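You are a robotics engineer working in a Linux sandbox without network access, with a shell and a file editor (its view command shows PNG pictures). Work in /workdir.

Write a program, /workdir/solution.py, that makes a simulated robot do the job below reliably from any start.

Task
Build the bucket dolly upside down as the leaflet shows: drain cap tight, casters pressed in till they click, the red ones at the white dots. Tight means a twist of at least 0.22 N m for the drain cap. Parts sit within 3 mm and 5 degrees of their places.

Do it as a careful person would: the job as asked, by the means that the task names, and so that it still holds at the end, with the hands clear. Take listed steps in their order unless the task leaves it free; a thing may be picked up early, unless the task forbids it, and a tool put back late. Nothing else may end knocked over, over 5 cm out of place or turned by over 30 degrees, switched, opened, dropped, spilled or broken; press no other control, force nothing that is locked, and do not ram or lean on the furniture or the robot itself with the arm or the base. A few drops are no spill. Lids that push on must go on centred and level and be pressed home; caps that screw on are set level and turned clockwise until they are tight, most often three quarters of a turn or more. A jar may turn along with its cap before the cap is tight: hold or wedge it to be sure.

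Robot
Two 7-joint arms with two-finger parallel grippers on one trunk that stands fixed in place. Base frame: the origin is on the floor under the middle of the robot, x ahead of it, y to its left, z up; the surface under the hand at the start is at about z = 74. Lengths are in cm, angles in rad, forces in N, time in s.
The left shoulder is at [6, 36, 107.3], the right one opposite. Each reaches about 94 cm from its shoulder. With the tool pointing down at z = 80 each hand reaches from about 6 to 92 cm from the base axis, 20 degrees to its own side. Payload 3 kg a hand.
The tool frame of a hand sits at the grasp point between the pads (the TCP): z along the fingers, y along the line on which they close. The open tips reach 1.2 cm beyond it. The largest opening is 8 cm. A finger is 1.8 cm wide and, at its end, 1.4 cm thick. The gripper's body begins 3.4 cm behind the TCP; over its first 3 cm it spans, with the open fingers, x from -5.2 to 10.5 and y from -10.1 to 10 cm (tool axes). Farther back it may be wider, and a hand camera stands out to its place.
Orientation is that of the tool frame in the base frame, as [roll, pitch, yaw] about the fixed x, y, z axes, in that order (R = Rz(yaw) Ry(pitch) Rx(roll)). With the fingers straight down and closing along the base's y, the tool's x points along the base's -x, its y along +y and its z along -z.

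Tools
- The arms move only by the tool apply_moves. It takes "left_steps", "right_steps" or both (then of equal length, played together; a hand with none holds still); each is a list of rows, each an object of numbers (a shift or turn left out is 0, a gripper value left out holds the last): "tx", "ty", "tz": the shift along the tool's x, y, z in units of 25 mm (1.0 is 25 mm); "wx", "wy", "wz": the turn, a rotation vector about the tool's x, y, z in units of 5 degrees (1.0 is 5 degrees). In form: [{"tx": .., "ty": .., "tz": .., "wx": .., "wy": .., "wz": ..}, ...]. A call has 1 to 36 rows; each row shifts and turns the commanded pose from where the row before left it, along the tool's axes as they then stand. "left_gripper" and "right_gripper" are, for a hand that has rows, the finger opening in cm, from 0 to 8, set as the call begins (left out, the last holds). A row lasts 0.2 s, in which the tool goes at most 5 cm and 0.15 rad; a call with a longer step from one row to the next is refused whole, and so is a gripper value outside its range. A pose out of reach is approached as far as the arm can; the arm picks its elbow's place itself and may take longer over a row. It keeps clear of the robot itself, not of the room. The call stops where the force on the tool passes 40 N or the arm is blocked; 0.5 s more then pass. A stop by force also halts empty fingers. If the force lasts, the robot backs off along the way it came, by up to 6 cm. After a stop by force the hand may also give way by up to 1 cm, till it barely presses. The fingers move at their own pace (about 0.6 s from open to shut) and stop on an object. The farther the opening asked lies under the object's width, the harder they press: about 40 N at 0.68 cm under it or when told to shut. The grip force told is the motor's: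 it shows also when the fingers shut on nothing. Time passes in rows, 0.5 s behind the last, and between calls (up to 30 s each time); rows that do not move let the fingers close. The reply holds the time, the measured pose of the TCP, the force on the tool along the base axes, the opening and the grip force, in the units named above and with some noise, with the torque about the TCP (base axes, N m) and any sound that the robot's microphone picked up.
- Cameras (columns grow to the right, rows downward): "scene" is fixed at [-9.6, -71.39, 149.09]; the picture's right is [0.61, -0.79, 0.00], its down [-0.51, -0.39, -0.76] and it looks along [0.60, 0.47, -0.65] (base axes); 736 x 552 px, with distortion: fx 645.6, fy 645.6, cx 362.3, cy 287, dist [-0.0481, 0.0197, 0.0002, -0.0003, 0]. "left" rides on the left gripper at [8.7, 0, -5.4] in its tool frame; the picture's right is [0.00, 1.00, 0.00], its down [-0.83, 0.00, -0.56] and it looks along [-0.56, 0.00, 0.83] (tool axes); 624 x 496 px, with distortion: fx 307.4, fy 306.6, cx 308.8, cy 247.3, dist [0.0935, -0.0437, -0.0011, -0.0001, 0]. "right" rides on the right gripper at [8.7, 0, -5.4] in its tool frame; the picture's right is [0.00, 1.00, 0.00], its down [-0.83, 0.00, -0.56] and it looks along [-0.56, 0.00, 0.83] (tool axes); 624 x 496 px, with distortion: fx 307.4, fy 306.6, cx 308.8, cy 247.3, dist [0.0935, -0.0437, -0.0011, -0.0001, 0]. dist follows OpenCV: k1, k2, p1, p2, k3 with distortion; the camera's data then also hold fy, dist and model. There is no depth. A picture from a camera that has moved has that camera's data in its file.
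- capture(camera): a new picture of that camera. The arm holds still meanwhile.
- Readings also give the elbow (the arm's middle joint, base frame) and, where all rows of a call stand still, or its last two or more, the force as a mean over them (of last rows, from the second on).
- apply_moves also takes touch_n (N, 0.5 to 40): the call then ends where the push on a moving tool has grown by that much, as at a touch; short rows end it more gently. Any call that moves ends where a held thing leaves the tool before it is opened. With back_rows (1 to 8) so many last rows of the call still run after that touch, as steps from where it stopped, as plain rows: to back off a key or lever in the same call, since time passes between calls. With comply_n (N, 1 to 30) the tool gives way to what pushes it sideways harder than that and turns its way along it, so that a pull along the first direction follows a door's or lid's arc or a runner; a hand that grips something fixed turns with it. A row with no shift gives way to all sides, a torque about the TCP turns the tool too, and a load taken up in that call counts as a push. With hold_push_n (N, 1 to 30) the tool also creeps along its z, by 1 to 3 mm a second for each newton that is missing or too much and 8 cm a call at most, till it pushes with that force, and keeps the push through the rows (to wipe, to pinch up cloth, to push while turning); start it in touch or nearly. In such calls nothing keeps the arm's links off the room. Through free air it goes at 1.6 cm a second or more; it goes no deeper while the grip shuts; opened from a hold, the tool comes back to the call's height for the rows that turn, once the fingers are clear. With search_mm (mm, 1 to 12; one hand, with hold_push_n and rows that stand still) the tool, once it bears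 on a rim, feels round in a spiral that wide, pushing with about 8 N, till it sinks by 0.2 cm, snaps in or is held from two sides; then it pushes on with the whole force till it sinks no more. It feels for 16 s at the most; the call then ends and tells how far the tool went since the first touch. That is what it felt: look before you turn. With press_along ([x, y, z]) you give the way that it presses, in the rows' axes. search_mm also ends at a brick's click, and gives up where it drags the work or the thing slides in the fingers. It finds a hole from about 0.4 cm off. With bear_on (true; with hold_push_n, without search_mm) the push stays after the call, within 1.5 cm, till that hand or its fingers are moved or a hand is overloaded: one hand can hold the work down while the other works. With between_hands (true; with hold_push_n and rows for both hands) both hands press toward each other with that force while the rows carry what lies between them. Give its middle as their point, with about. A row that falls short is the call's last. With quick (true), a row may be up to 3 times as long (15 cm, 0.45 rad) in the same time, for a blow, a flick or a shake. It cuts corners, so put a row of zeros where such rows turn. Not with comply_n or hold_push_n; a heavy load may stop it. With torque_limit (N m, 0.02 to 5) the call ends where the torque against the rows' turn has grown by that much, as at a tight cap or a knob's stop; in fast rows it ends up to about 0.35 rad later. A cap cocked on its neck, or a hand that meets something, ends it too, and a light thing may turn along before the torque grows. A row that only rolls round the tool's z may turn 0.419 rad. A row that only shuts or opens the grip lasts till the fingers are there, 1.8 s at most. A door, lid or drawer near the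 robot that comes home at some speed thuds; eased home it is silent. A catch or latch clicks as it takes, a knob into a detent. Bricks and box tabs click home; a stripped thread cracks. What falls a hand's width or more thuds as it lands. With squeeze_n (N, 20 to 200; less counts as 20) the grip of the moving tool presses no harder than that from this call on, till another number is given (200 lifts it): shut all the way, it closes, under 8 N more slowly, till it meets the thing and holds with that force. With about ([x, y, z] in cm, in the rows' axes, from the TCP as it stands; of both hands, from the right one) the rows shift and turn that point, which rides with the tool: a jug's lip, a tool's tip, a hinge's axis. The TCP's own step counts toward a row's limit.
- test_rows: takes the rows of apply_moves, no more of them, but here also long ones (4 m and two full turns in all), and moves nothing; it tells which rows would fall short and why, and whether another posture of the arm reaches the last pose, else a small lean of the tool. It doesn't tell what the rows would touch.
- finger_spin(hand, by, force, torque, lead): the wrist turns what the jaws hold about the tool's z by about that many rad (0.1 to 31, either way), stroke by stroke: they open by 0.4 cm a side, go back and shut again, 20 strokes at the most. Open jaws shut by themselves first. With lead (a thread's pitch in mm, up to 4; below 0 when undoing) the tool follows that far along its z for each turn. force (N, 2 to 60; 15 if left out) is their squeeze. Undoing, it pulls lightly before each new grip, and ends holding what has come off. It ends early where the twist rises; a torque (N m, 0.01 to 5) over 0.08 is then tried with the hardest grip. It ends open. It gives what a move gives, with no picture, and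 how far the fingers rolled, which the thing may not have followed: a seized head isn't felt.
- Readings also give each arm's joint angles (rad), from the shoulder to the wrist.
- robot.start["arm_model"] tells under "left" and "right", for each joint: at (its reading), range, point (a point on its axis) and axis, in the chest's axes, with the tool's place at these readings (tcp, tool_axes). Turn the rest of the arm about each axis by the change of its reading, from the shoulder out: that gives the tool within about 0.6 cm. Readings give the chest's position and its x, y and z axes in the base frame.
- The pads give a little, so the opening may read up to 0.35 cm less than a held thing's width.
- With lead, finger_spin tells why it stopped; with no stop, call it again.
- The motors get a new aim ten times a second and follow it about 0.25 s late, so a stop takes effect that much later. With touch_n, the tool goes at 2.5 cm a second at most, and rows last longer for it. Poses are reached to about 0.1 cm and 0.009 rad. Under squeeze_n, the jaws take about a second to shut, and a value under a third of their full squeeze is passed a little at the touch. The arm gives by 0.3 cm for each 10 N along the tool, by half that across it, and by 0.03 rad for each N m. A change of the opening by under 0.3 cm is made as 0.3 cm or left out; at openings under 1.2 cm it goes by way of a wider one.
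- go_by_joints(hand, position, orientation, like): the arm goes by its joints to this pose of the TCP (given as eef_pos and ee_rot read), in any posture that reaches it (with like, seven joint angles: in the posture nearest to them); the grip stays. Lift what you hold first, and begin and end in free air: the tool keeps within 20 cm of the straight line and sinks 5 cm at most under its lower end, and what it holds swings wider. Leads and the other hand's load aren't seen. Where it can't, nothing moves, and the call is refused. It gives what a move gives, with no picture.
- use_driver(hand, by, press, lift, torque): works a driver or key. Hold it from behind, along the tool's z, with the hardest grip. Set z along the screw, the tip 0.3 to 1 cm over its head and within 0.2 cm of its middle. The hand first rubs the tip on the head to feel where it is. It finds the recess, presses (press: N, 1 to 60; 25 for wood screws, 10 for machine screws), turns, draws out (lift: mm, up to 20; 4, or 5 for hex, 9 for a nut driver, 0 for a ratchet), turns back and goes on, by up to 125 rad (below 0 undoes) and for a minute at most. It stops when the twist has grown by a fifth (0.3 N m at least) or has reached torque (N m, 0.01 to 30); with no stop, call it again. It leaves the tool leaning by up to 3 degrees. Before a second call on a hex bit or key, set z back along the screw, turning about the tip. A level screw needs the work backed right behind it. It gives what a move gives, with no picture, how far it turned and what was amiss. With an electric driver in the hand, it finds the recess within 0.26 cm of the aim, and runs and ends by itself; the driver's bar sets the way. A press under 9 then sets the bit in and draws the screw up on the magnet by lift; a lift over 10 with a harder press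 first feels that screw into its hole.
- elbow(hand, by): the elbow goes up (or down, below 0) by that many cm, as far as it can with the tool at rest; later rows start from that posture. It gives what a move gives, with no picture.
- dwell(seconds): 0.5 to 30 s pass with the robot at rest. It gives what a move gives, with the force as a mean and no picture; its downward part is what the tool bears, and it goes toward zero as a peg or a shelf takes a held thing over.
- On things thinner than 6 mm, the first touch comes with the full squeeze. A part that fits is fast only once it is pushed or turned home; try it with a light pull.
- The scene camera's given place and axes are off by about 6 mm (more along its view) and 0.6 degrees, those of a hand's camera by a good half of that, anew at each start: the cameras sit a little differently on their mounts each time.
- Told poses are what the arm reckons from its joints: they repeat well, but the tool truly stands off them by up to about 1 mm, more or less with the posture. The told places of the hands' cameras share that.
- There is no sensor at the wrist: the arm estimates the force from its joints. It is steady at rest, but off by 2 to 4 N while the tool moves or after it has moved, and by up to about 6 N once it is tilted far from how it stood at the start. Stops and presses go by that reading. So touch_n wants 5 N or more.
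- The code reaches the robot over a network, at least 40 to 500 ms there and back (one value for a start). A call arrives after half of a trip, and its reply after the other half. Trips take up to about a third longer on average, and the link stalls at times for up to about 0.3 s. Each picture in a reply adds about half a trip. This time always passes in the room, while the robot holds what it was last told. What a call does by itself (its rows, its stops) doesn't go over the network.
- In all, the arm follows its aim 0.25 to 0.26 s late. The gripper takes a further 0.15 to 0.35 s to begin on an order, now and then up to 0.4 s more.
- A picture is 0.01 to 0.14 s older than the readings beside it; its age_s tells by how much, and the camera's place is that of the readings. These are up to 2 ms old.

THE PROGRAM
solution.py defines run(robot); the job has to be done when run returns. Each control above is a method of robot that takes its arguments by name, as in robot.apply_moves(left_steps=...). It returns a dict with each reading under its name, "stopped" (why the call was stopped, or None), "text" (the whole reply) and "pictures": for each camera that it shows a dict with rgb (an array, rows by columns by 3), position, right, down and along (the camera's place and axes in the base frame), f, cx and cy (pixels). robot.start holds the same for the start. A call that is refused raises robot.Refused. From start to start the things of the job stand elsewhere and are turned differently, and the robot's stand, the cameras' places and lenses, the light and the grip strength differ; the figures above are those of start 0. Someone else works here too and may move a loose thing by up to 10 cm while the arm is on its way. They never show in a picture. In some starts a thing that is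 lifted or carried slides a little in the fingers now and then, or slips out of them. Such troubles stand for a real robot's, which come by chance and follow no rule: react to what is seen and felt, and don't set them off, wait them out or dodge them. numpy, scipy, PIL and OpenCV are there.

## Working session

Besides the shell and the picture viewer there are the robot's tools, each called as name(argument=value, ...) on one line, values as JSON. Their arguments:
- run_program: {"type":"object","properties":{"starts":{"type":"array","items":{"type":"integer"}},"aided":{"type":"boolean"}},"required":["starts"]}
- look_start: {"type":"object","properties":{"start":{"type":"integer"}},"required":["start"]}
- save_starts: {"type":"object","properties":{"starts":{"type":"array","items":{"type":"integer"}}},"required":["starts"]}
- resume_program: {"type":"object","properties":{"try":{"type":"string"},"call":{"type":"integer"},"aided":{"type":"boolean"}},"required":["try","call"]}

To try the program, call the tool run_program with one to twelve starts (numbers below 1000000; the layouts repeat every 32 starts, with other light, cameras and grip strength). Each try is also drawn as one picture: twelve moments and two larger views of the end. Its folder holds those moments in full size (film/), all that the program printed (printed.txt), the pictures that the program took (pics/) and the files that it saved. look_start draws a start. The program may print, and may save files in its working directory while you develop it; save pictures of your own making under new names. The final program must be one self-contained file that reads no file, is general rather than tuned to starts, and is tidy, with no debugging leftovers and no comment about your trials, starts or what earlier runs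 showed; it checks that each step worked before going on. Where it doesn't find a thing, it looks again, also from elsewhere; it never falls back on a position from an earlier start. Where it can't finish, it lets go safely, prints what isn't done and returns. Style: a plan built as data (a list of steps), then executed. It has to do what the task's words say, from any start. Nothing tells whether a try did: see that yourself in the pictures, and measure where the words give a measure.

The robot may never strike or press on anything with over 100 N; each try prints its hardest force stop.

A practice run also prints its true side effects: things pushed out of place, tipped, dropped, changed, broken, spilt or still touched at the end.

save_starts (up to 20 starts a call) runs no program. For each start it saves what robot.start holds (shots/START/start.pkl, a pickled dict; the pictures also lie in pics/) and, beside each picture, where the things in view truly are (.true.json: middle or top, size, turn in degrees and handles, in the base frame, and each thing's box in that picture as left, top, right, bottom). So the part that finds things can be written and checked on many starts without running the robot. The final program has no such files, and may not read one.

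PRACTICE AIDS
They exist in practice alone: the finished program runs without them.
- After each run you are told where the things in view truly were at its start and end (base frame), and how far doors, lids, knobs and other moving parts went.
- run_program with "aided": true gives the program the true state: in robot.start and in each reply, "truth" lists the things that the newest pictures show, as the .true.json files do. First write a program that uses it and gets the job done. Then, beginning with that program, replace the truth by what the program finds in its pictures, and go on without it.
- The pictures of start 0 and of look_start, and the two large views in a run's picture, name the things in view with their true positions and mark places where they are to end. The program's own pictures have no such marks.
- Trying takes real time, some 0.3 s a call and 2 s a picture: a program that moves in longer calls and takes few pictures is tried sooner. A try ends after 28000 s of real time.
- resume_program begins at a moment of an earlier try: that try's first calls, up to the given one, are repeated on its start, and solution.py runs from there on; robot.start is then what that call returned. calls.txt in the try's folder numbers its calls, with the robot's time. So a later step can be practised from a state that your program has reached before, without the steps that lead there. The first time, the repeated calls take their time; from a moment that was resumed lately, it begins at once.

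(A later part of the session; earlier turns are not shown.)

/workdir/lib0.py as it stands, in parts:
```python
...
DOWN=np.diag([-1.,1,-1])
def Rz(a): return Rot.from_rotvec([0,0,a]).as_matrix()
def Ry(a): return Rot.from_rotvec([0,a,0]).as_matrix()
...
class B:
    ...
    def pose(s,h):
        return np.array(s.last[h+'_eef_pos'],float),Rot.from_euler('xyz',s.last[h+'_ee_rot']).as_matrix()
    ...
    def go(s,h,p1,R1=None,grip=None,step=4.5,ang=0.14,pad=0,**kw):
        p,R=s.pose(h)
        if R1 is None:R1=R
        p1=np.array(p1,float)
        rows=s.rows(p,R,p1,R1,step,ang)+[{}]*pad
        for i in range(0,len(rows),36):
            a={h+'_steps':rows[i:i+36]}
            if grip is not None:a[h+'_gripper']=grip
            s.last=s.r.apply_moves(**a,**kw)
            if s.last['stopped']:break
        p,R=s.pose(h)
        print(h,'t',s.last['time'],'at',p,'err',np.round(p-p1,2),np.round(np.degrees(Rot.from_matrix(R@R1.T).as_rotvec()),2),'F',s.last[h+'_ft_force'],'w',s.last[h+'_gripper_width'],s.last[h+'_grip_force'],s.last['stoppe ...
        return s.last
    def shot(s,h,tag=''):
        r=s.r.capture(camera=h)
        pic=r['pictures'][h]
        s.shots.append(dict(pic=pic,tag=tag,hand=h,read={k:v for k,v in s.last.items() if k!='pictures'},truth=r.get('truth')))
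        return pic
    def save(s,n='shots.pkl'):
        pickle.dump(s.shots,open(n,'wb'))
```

View /workdir/tmp/a.png

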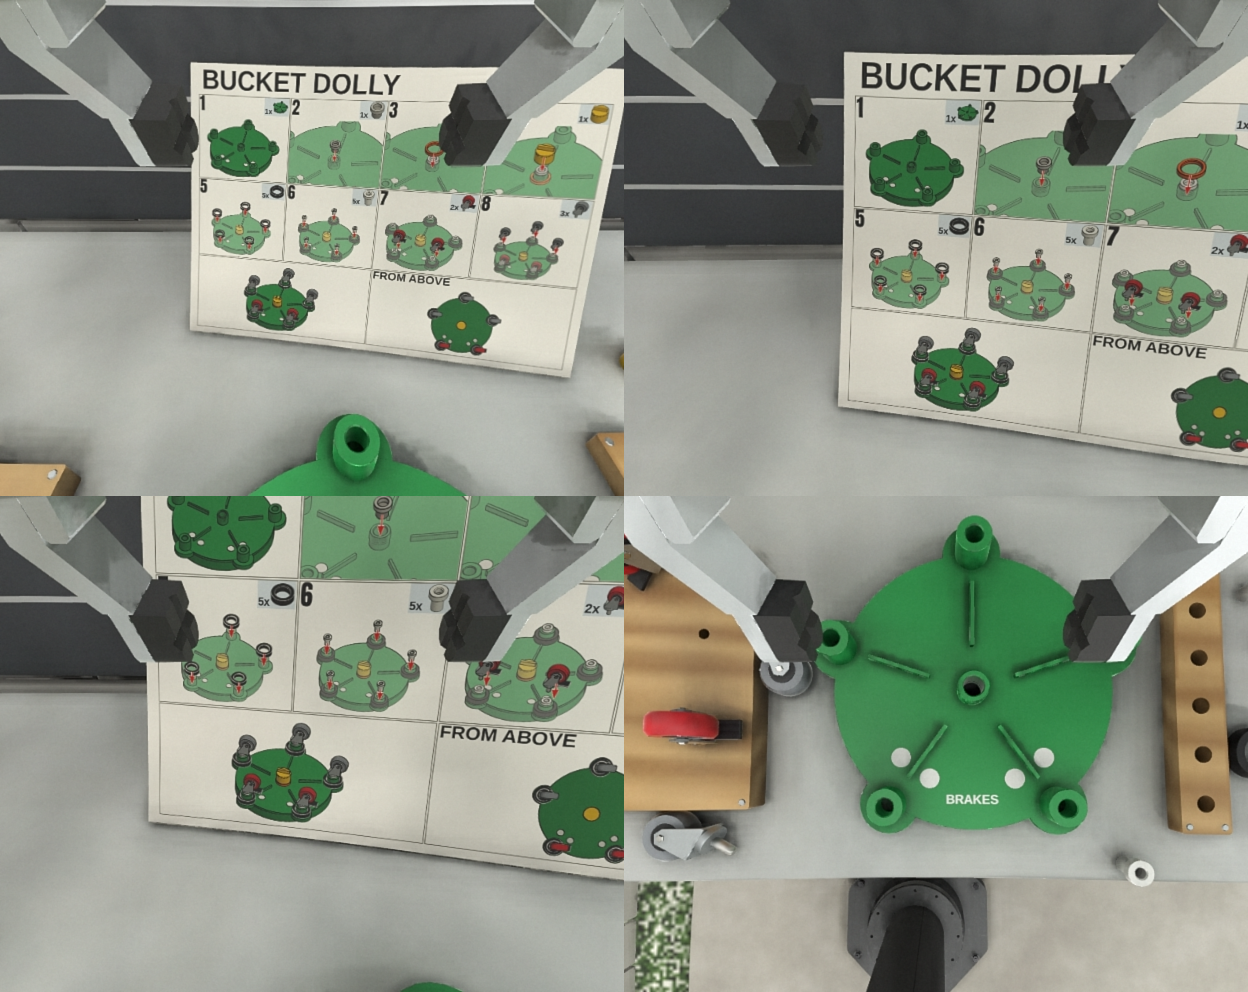

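```bash
cd /workdir; python3 -c "
import pickle,cv2,numpy as np
S=pickle.load(open('runs/003_start0/shots.pkl','rb'))
ims=[cv2.rotate(s['pic']['rgb'][:,:,::-1],cv2.ROTATE_180) for s in S]
a=cv2.resize(ims[4][90:340,220:624],None,fx=3,fy=3,interpolation=cv2.INTER_CUBIC)
b=cv2.resize(ims[2][80:260,220:624],None,fx=3,fy=3,interpolation=cv2.INTER_CUBIC)
cv2.imwrite('tmp/a.png',np.vstack([a,b]))
"
```

```text
(no output)
```

View /workdir/tmp/a.png

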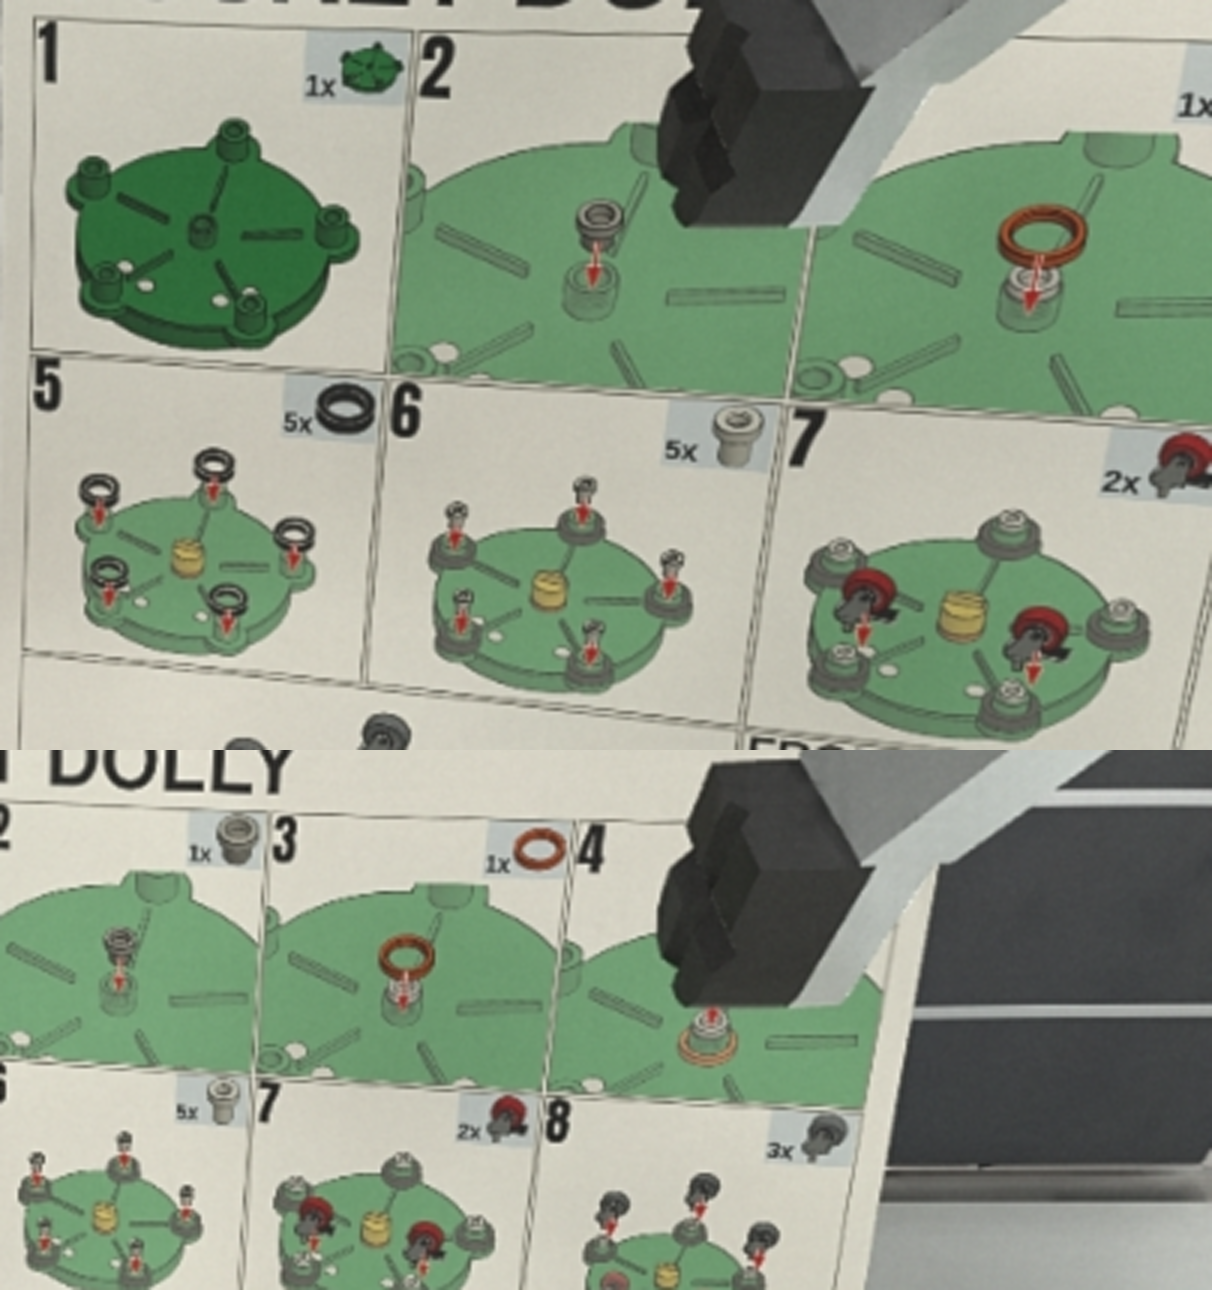

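View /workdir/runs/003_start0/film.png

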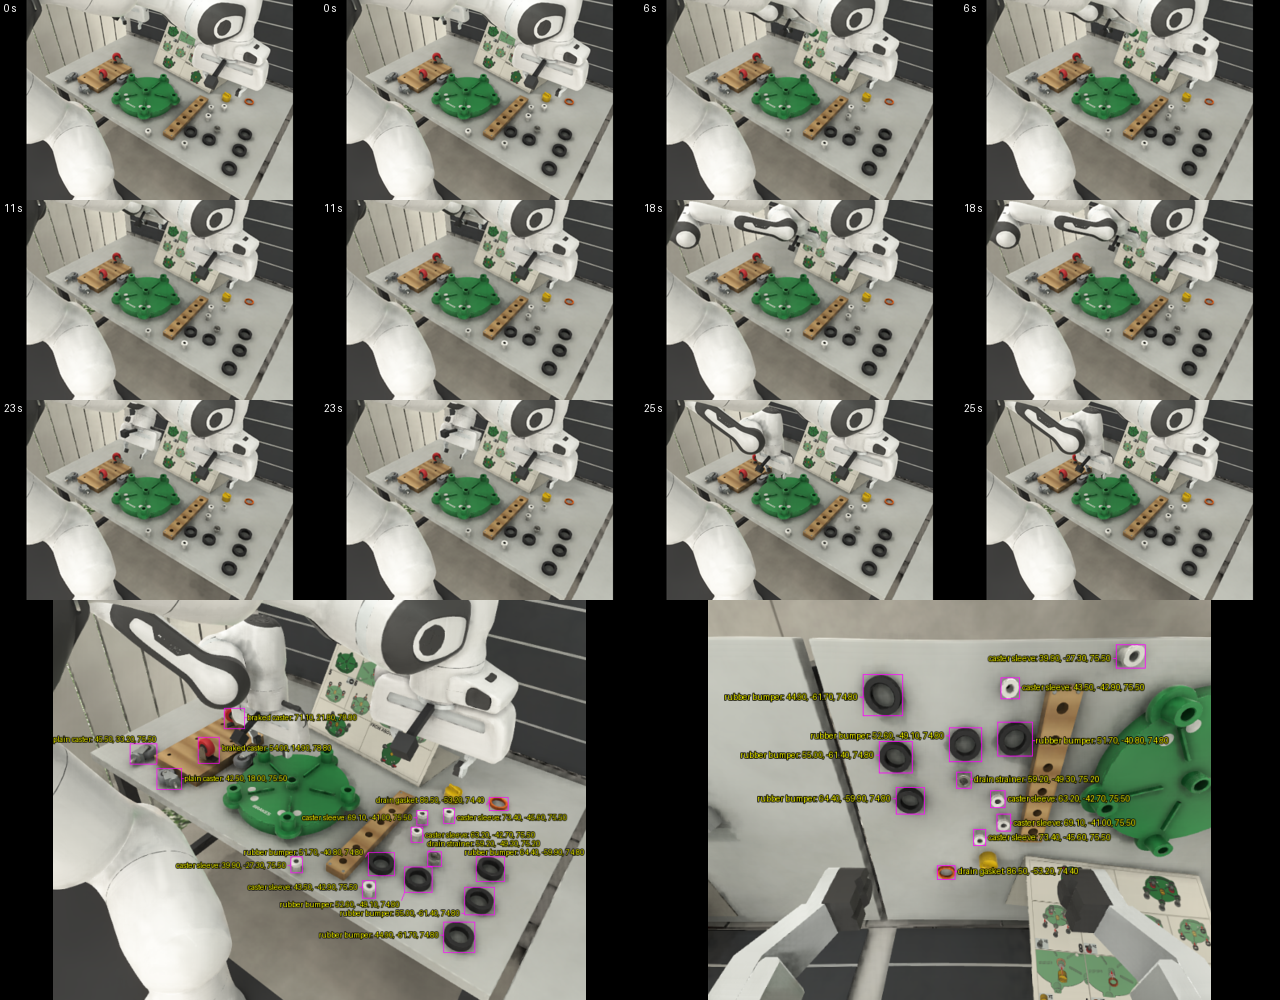

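```bash
cd /workdir; cat >> lib0.py <<'E'
CAM=np.array([8.7,0,-5.4]); 
def look(b,h,target,dist,tilt=0.0,yaw=0.0,up=0.25,tag=''):
    R=Rz(yaw)@Ry(-tilt)@DOWN
    a=0.596-up
    ray=np.array([-np.sin(a),0,np.cos(a)])
    p=np.array(target)-R@(CAM+dist*ray)
    if p[2]<84: print('raised',p); p[2]=84
    q,_=b.pose(h)
    if np.linalg.norm((q-p)[:2])>6 and min(q[2],p[2])<90:
        b.go(h,[q[0],q[1],max(q[2],92)]); b.go(h,[p[0],p[1],max(p[2],92)],R)
    b.go(h,p,R,pad=2)
    return b.shot(h,tag)
E
cat lib0.py > solution.py; cat >> solution.py <<'E'
def run(robot):
    b=B(robot)
    b.go('right',[45,-55,105],DOWN)
    c=[59,-8,77]
    for h in('left','right'):
        for dist,tilt,yaw in[(30,-.3,0),(28,0,0.8),(28,0,-.8),(26,.35,0),(25,-.2,1.5 if h=='right' else -1.5),(18,0,0)]:
            look(b,h,c,dist,tilt,yaw,up=.15,tag='base')
        b.go(h,[50,30 if h=='left' else -45,100],DOWN)
    for tag,t in[('strainer',[59.2,-49.3,75]),('sleeve',[63.2,-42.7,75.5]),('bumper',[55,-61.4,75]),('cap',[80.5,-44,76]),('gasket',[86.5,-53.2,74.5])]:
        look(b,'right',t,14,0,0,up=0.25,tag=tag)
        look(b,'right',t,16,0.4,0,up=0.0,tag=tag)
    look(b,'left',[42.5,18,76],16,-.2,0,tag='plain')
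    look(b,'left',[42.5,18,76],18,.2,-.8,tag='plain')
    look(b,'left',[45.5,33.2,76],16,-.2,0,tag='plain')
    look(b,'left',[54,14.9,80],17,-.2,0,tag='red')
    look(b,'left',[54,14.9,80],17,.4,0,up=0,tag='red')
    look(b,'left',[54,14.9,80],17,.4,-1.57,up=0,tag='red')
    look(b,'left',[71.1,21.8,80],17,.4,0,up=0,tag='red')
    b.save()
E
```

```text
(no output)
```

run_program(starts=[0])

```text
start 0: the program ran to its end; ended at 121 s after 89 calls; force stops 0; side effects: none; picture: runs/004_start0/film.png
truly, at the start (base frame, cm): rubber bumper middle [64.4, -59.9, 74.8], turned 141.0 degrees; caster sleeve middle [63.2, -42.7, 75.5], turned 51.0 degrees; rubber bumper middle [52.6, -49.1, 74.8], turned 168.0 degrees; caster sleeve middle [73.4, -45.6, 75.5], turned 144.0 degrees; rubber bumper middle [51.7, -40.8, 74.8], turned -10.0 degrees; caster sleeve middle [43.5, -42.9, 75.5], turned -46.0 degrees; rubber bumper middle [44.9, -61.7, 74.8], turned -59.0 degrees; caster sleeve middle [39.9, -27.3, 75.5], turned 163.0 degrees; rubber bumper middle [55.0, -61.4, 74.8], turned -62.0 degrees; caster sleeve middle [69.1, -41.0, 75.5], turned 92.0 degrees; drain strainer middle [59.2, -49.3, 75.2], turned 113.0 degrees; drain gasket middle [86.5, -53.2, 74.4], turned -100.0 degrees; plain caster middle [42.5, 18.0, 75.5], turned 151.0 degrees; plain caster middle [45.5, 33.2, 75.5], turned -65.0 degrees; braked caster middle [54.0, 14.9, 78.8], turned -90.0 degrees; braked caster middle [71.1, 21.8, 78.8], turned 140.0 degrees
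truly, at the end (base frame, cm): rubber bumper middle [64.4, -59.9, 74.8], turned 141.0 degrees; caster sleeve middle [63.2, -42.7, 75.5], turned 51.0 degrees; rubber bumper middle [52.6, -49.1, 74.8], turned 168.0 degrees; caster sleeve middle [73.4, -45.6, 75.5], turned 144.0 degrees; rubber bumper middle [51.7, -40.8, 74.8], turned -10.0 degrees; caster sleeve middle [43.5, -42.9, 75.5], turned -46.0 degrees; rubber bumper middle [44.9, -61.7, 74.8], turned -59.0 degrees; caster sleeve middle [39.9, -27.3, 75.5], turned 163.0 degrees; rubber bumper middle [55.0, -61.4, 74.8], turned -62.0 degrees; caster sleeve middle [69.1, -41.0, 75.5], turned 92.0 degrees; drain strainer middle [59.2, -49.3, 75.2], turned 113.0 degrees; drain gasket middle [86.5, -53.2, 74.4], turned -100.0 degrees; plain caster middle [42.5, 18.0, 75.5], turned 151.0 degrees; plain caster middle [45.5, 33.2, 75.5], turned -65.0 degrees; braked caster middle [54.0, 14.9, 78.8], turned -90.0 degrees; braked caster middle [71.1, 21.8, 78.8], turned 140.0 degrees
       82.270315  ]
right t 86.1 at [ 77.15 -44.02  91.96] err [-0.04 -0.05 -0.04] [-0.    0.17 -0.13] F [-0.1, -0.5, 1.4] w 8.0 0.1 None []
right t 88.3 at [ 87.18 -50.98  92.09] err [-3.27  2.22  0.09] [ 0.1  -5.84  0.21] F [-2.2, 0.5, 1.3] w 8.0 0.0 None []
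right t 89.6 at [ 87.17 -51.02  91.79] err [-3.28  2.18  7.79] [ 0.1  -5.73  0.21] F [-2.3, 0.3, 1.7] w 8.0 0.1 None []
raised [ 83.1872409  -53.2         81.61283195]
right t 91.8 at [ 83.2  -53.19  84.06] err [0.01 0.01 0.06] [-0.08 -0.11 -0.24] F [-0.5, 0.1, 2.8] w 8.0 0.1 None []
left t 92.9 at [50.02 30.04 99.85] err [0.   0.01 0.01] [0. 0. 0.] F [1.0, 0.6, 0.8] w 8.0 0.1 None []
left t 94.3 at [47.51 17.99 92.07] err [-0.12 -0.01  0.07] [ 0.2   0.06 -0.06] F [1.6, 0.7, 1.1] w 8.0 0.1 None []
left t 95.8 at [47.71 17.98 84.8 ] err [ 0.08 -0.02 -0.01] [-0.26 -0.06 -0.15] F [1.6, 0.9, 0.9] w 8.0 0.0 None []
left t 98.5 at [42.69 17.78 87.83] err [ 0.01 -0.04  0.01] [-0.02  0.26  0.27] F [1.0, 1.0, 1.4] w 8.0 0.1 None []
left t 99.6 at [42.69 17.78 91.94] err [ 0.    0.   -0.06] [ 0.08  0.08 -0.06] F [0.9, 0.3, 0.2] w 8.0 0.0 None []
left t 101.6 at [50.58 33.17 92.04] err [-0.05 -0.03  0.04] [-0.37 -0.17  0.1 ] F [0.7, -0.8, 0.8] w 8.0 0.1 None []
left t 103.1 at [50.7  33.27 84.77] err [ 0.07  0.07 -0.04] [ 0.09 -0.   -0.11] F [0.6, 1.3, 1.9] w 8.0 0.1 None []
left t 104.4 at [50.68 33.28 92.  ] err [-0.02  0.01  0.  ] [-0.   -0.06  0.  ] F [1.0, 0.3, -0.6] w 8.0 0.1 None []
left t 106.0 at [58.95 14.85 92.01] err [-0.03 -0.05  0.01] [ 0.31  0.17 -0.16] F [0.9, 1.4, 0.5] w 8.0 0.1 None []
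left t 107.3 at [59.   14.91 89.72] err [ 0.02  0.01 -0.08] [-0.31 -0.29  0.38] F [0.7, 0.4, 1.4] w 8.0 0.0 None []
left t 108.4 at [58.97 14.91 92.01] err [-0.03  0.    0.01] [0. 0. 0.] F [0.7, 0.3, -0.1] w 8.0 0.0 None []
left t 110.1 at [49.84 14.91 92.12] err [-0.01  0.01  0.12] [ 0.08 -0.06 -0.17] F [1.1, 0.4, 1.6] w 8.0 0.1 None []
left t 111.3 at [49.91 14.93 87.57] err [ 0.06  0.03 -0.09] [ 0.08  0.23 -0.17] F [-0.5, 0.9, 1.7] w 8.0 0.0 None []
left t 115.0 at [53.99 19.02 87.7 ] err [-0.01 -0.03  0.04] [ 0.29 -0.19  0.05] F [0.4, 0.4, 0.4] w 8.0 0.0 None []
left t 116.1 at [53.97 19.08 92.01] err [-0.02  0.06  0.01] [-0.17 -0.    0.  ] F [0.5, 0.0, -0.5] w 8.0 0.0 None []
left t 119.2 at [67.03 21.87 91.93] err [ 0.08  0.07 -0.07] [-0.08 -0.06  0.34] F [-0.8, 0.4, 1.2] w 8.0 0.1 None []
left t 120.4 at [66.86 21.72 87.7 ] err [-0.09 -0.08  0.04] [ 0.08 -0.   -0.46] F [-0.5, -0.1, 0.6] w 8.0 0.0 None []
```

```bash
cd /workdir; cat > geo.py <<'E'
import numpy as np, cv2, pickle
def project(pic,P):
    P=np.asarray(P,float)-pic['position']
    x,y,z=P@pic['right'],P@pic['down'],P@pic['along']
    x=x/z;y=y/z;r2=x*x+y*y;k1,k2,p1,p2,k3=pic['dist']
    g=1+k1*r2+k2*r2*r2
    return np.stack([pic['f']*(x*g+2*p1*x*y+p2*(r2+2*x*x))+pic['cx'],pic['fy']*(y*g+p1*(r2+2*y*y)+2*p2*x*y)+pic['cy']],-1)
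def crop(pic,P,half,s):
    u,v=project(pic,P)
    M=np.array([[-s,0,s*(u+half)],[0,-s,s*(v+half)]])
    return cv2.warpAffine(pic['rgb'][:,:,::-1].copy(),M,(int(2*half*s),int(2*half*s)),flags=cv2.INTER_CUBIC)
def grid(ims,cols):
    ims=list(ims)
    while len(ims)%cols: ims.append(np.zeros_like(ims[0]))
    return np.vstack([np.hstack(ims[i:i+cols]) for i in range(0,len(ims),cols)])
E
python3 -c "
from geo import *
S=pickle.load(open('runs/004_start0/shots.pkl','rb'))
T=[[59.2,-49.3,75]]*2+[[63.2,-42.7,75.5]]*2+[[55,-61.4,75]]*2+[[80.5,-44,76]]*2+[[86.5,-53.2,74.5]]*2
cv2.imwrite('tmp/a.png',grid([crop(s['pic'],t,75,2) for s,t in zip(S[12:],T)],5))
T=[[42.5,18,76]]*2+[[45.5,33.2,76]]+[[54,14.9,80]]*3+[[71.1,21.8,79]]
cv2.imwrite('tmp/b.png',grid([crop(s['pic'],t,110,1.8) for s,t in zip(S[22:],T)]+[crop(S[25]['pic'],[60,9,76],110,1.8)],4))
"
```

```text
(no output)
```

View /workdir/tmp/a.png

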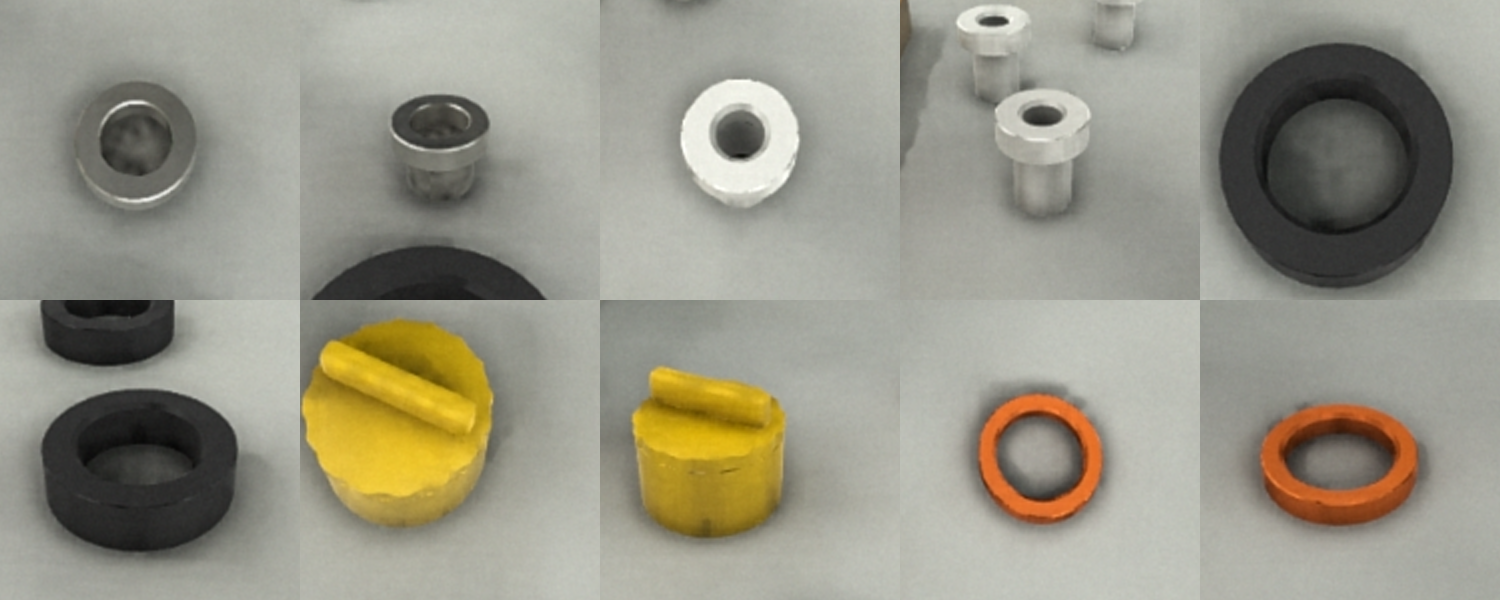

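View /workdir/tmp/b.png

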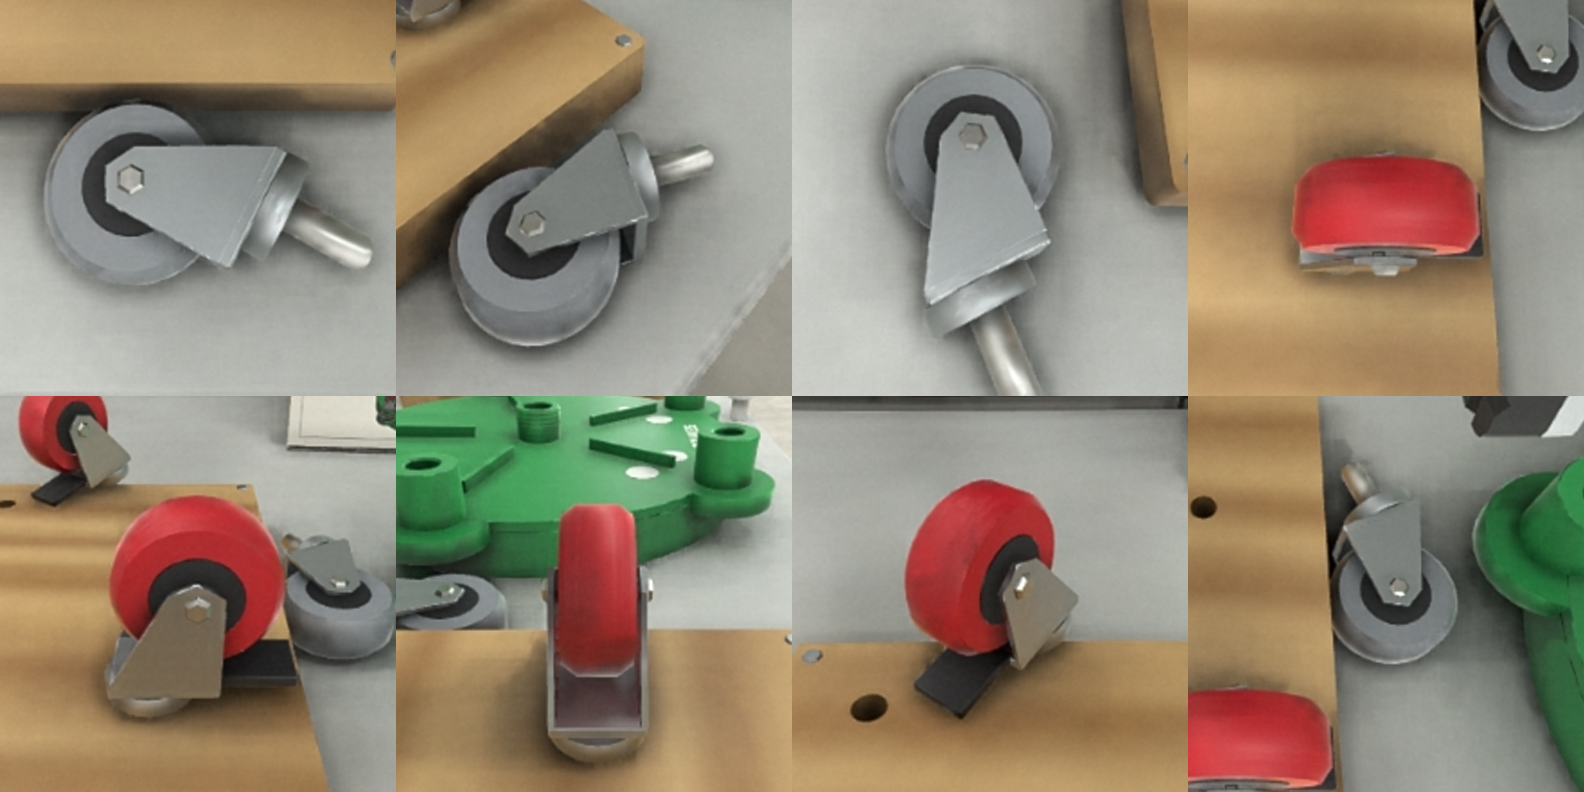

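```bash
cd /workdir
sed -i "s/^        print(h,'t'/        if s.last['stopped'] or np.linalg.norm(p-p1)>1: print(h,'t'/" lib0.py
cat lib0.py > solution.py; cat >> solution.py <<'E'
def run(robot):
    b=B(robot)
    R=Ry(0.25)@DOWN
    for x,yl,yr in[(42,45,-20),(66,42,-20),(66,12,-52),(42,15,-52)]:
        for h,y in sorted([('left',yl),('right',yr)],key=lambda t:-abs(t[1])):
            b.go(h,np.array([x,y,111.])-R@CAM,R,pad=1); b.shot(h,'survey')
    b.save()
E
```

```text
(no output)
```

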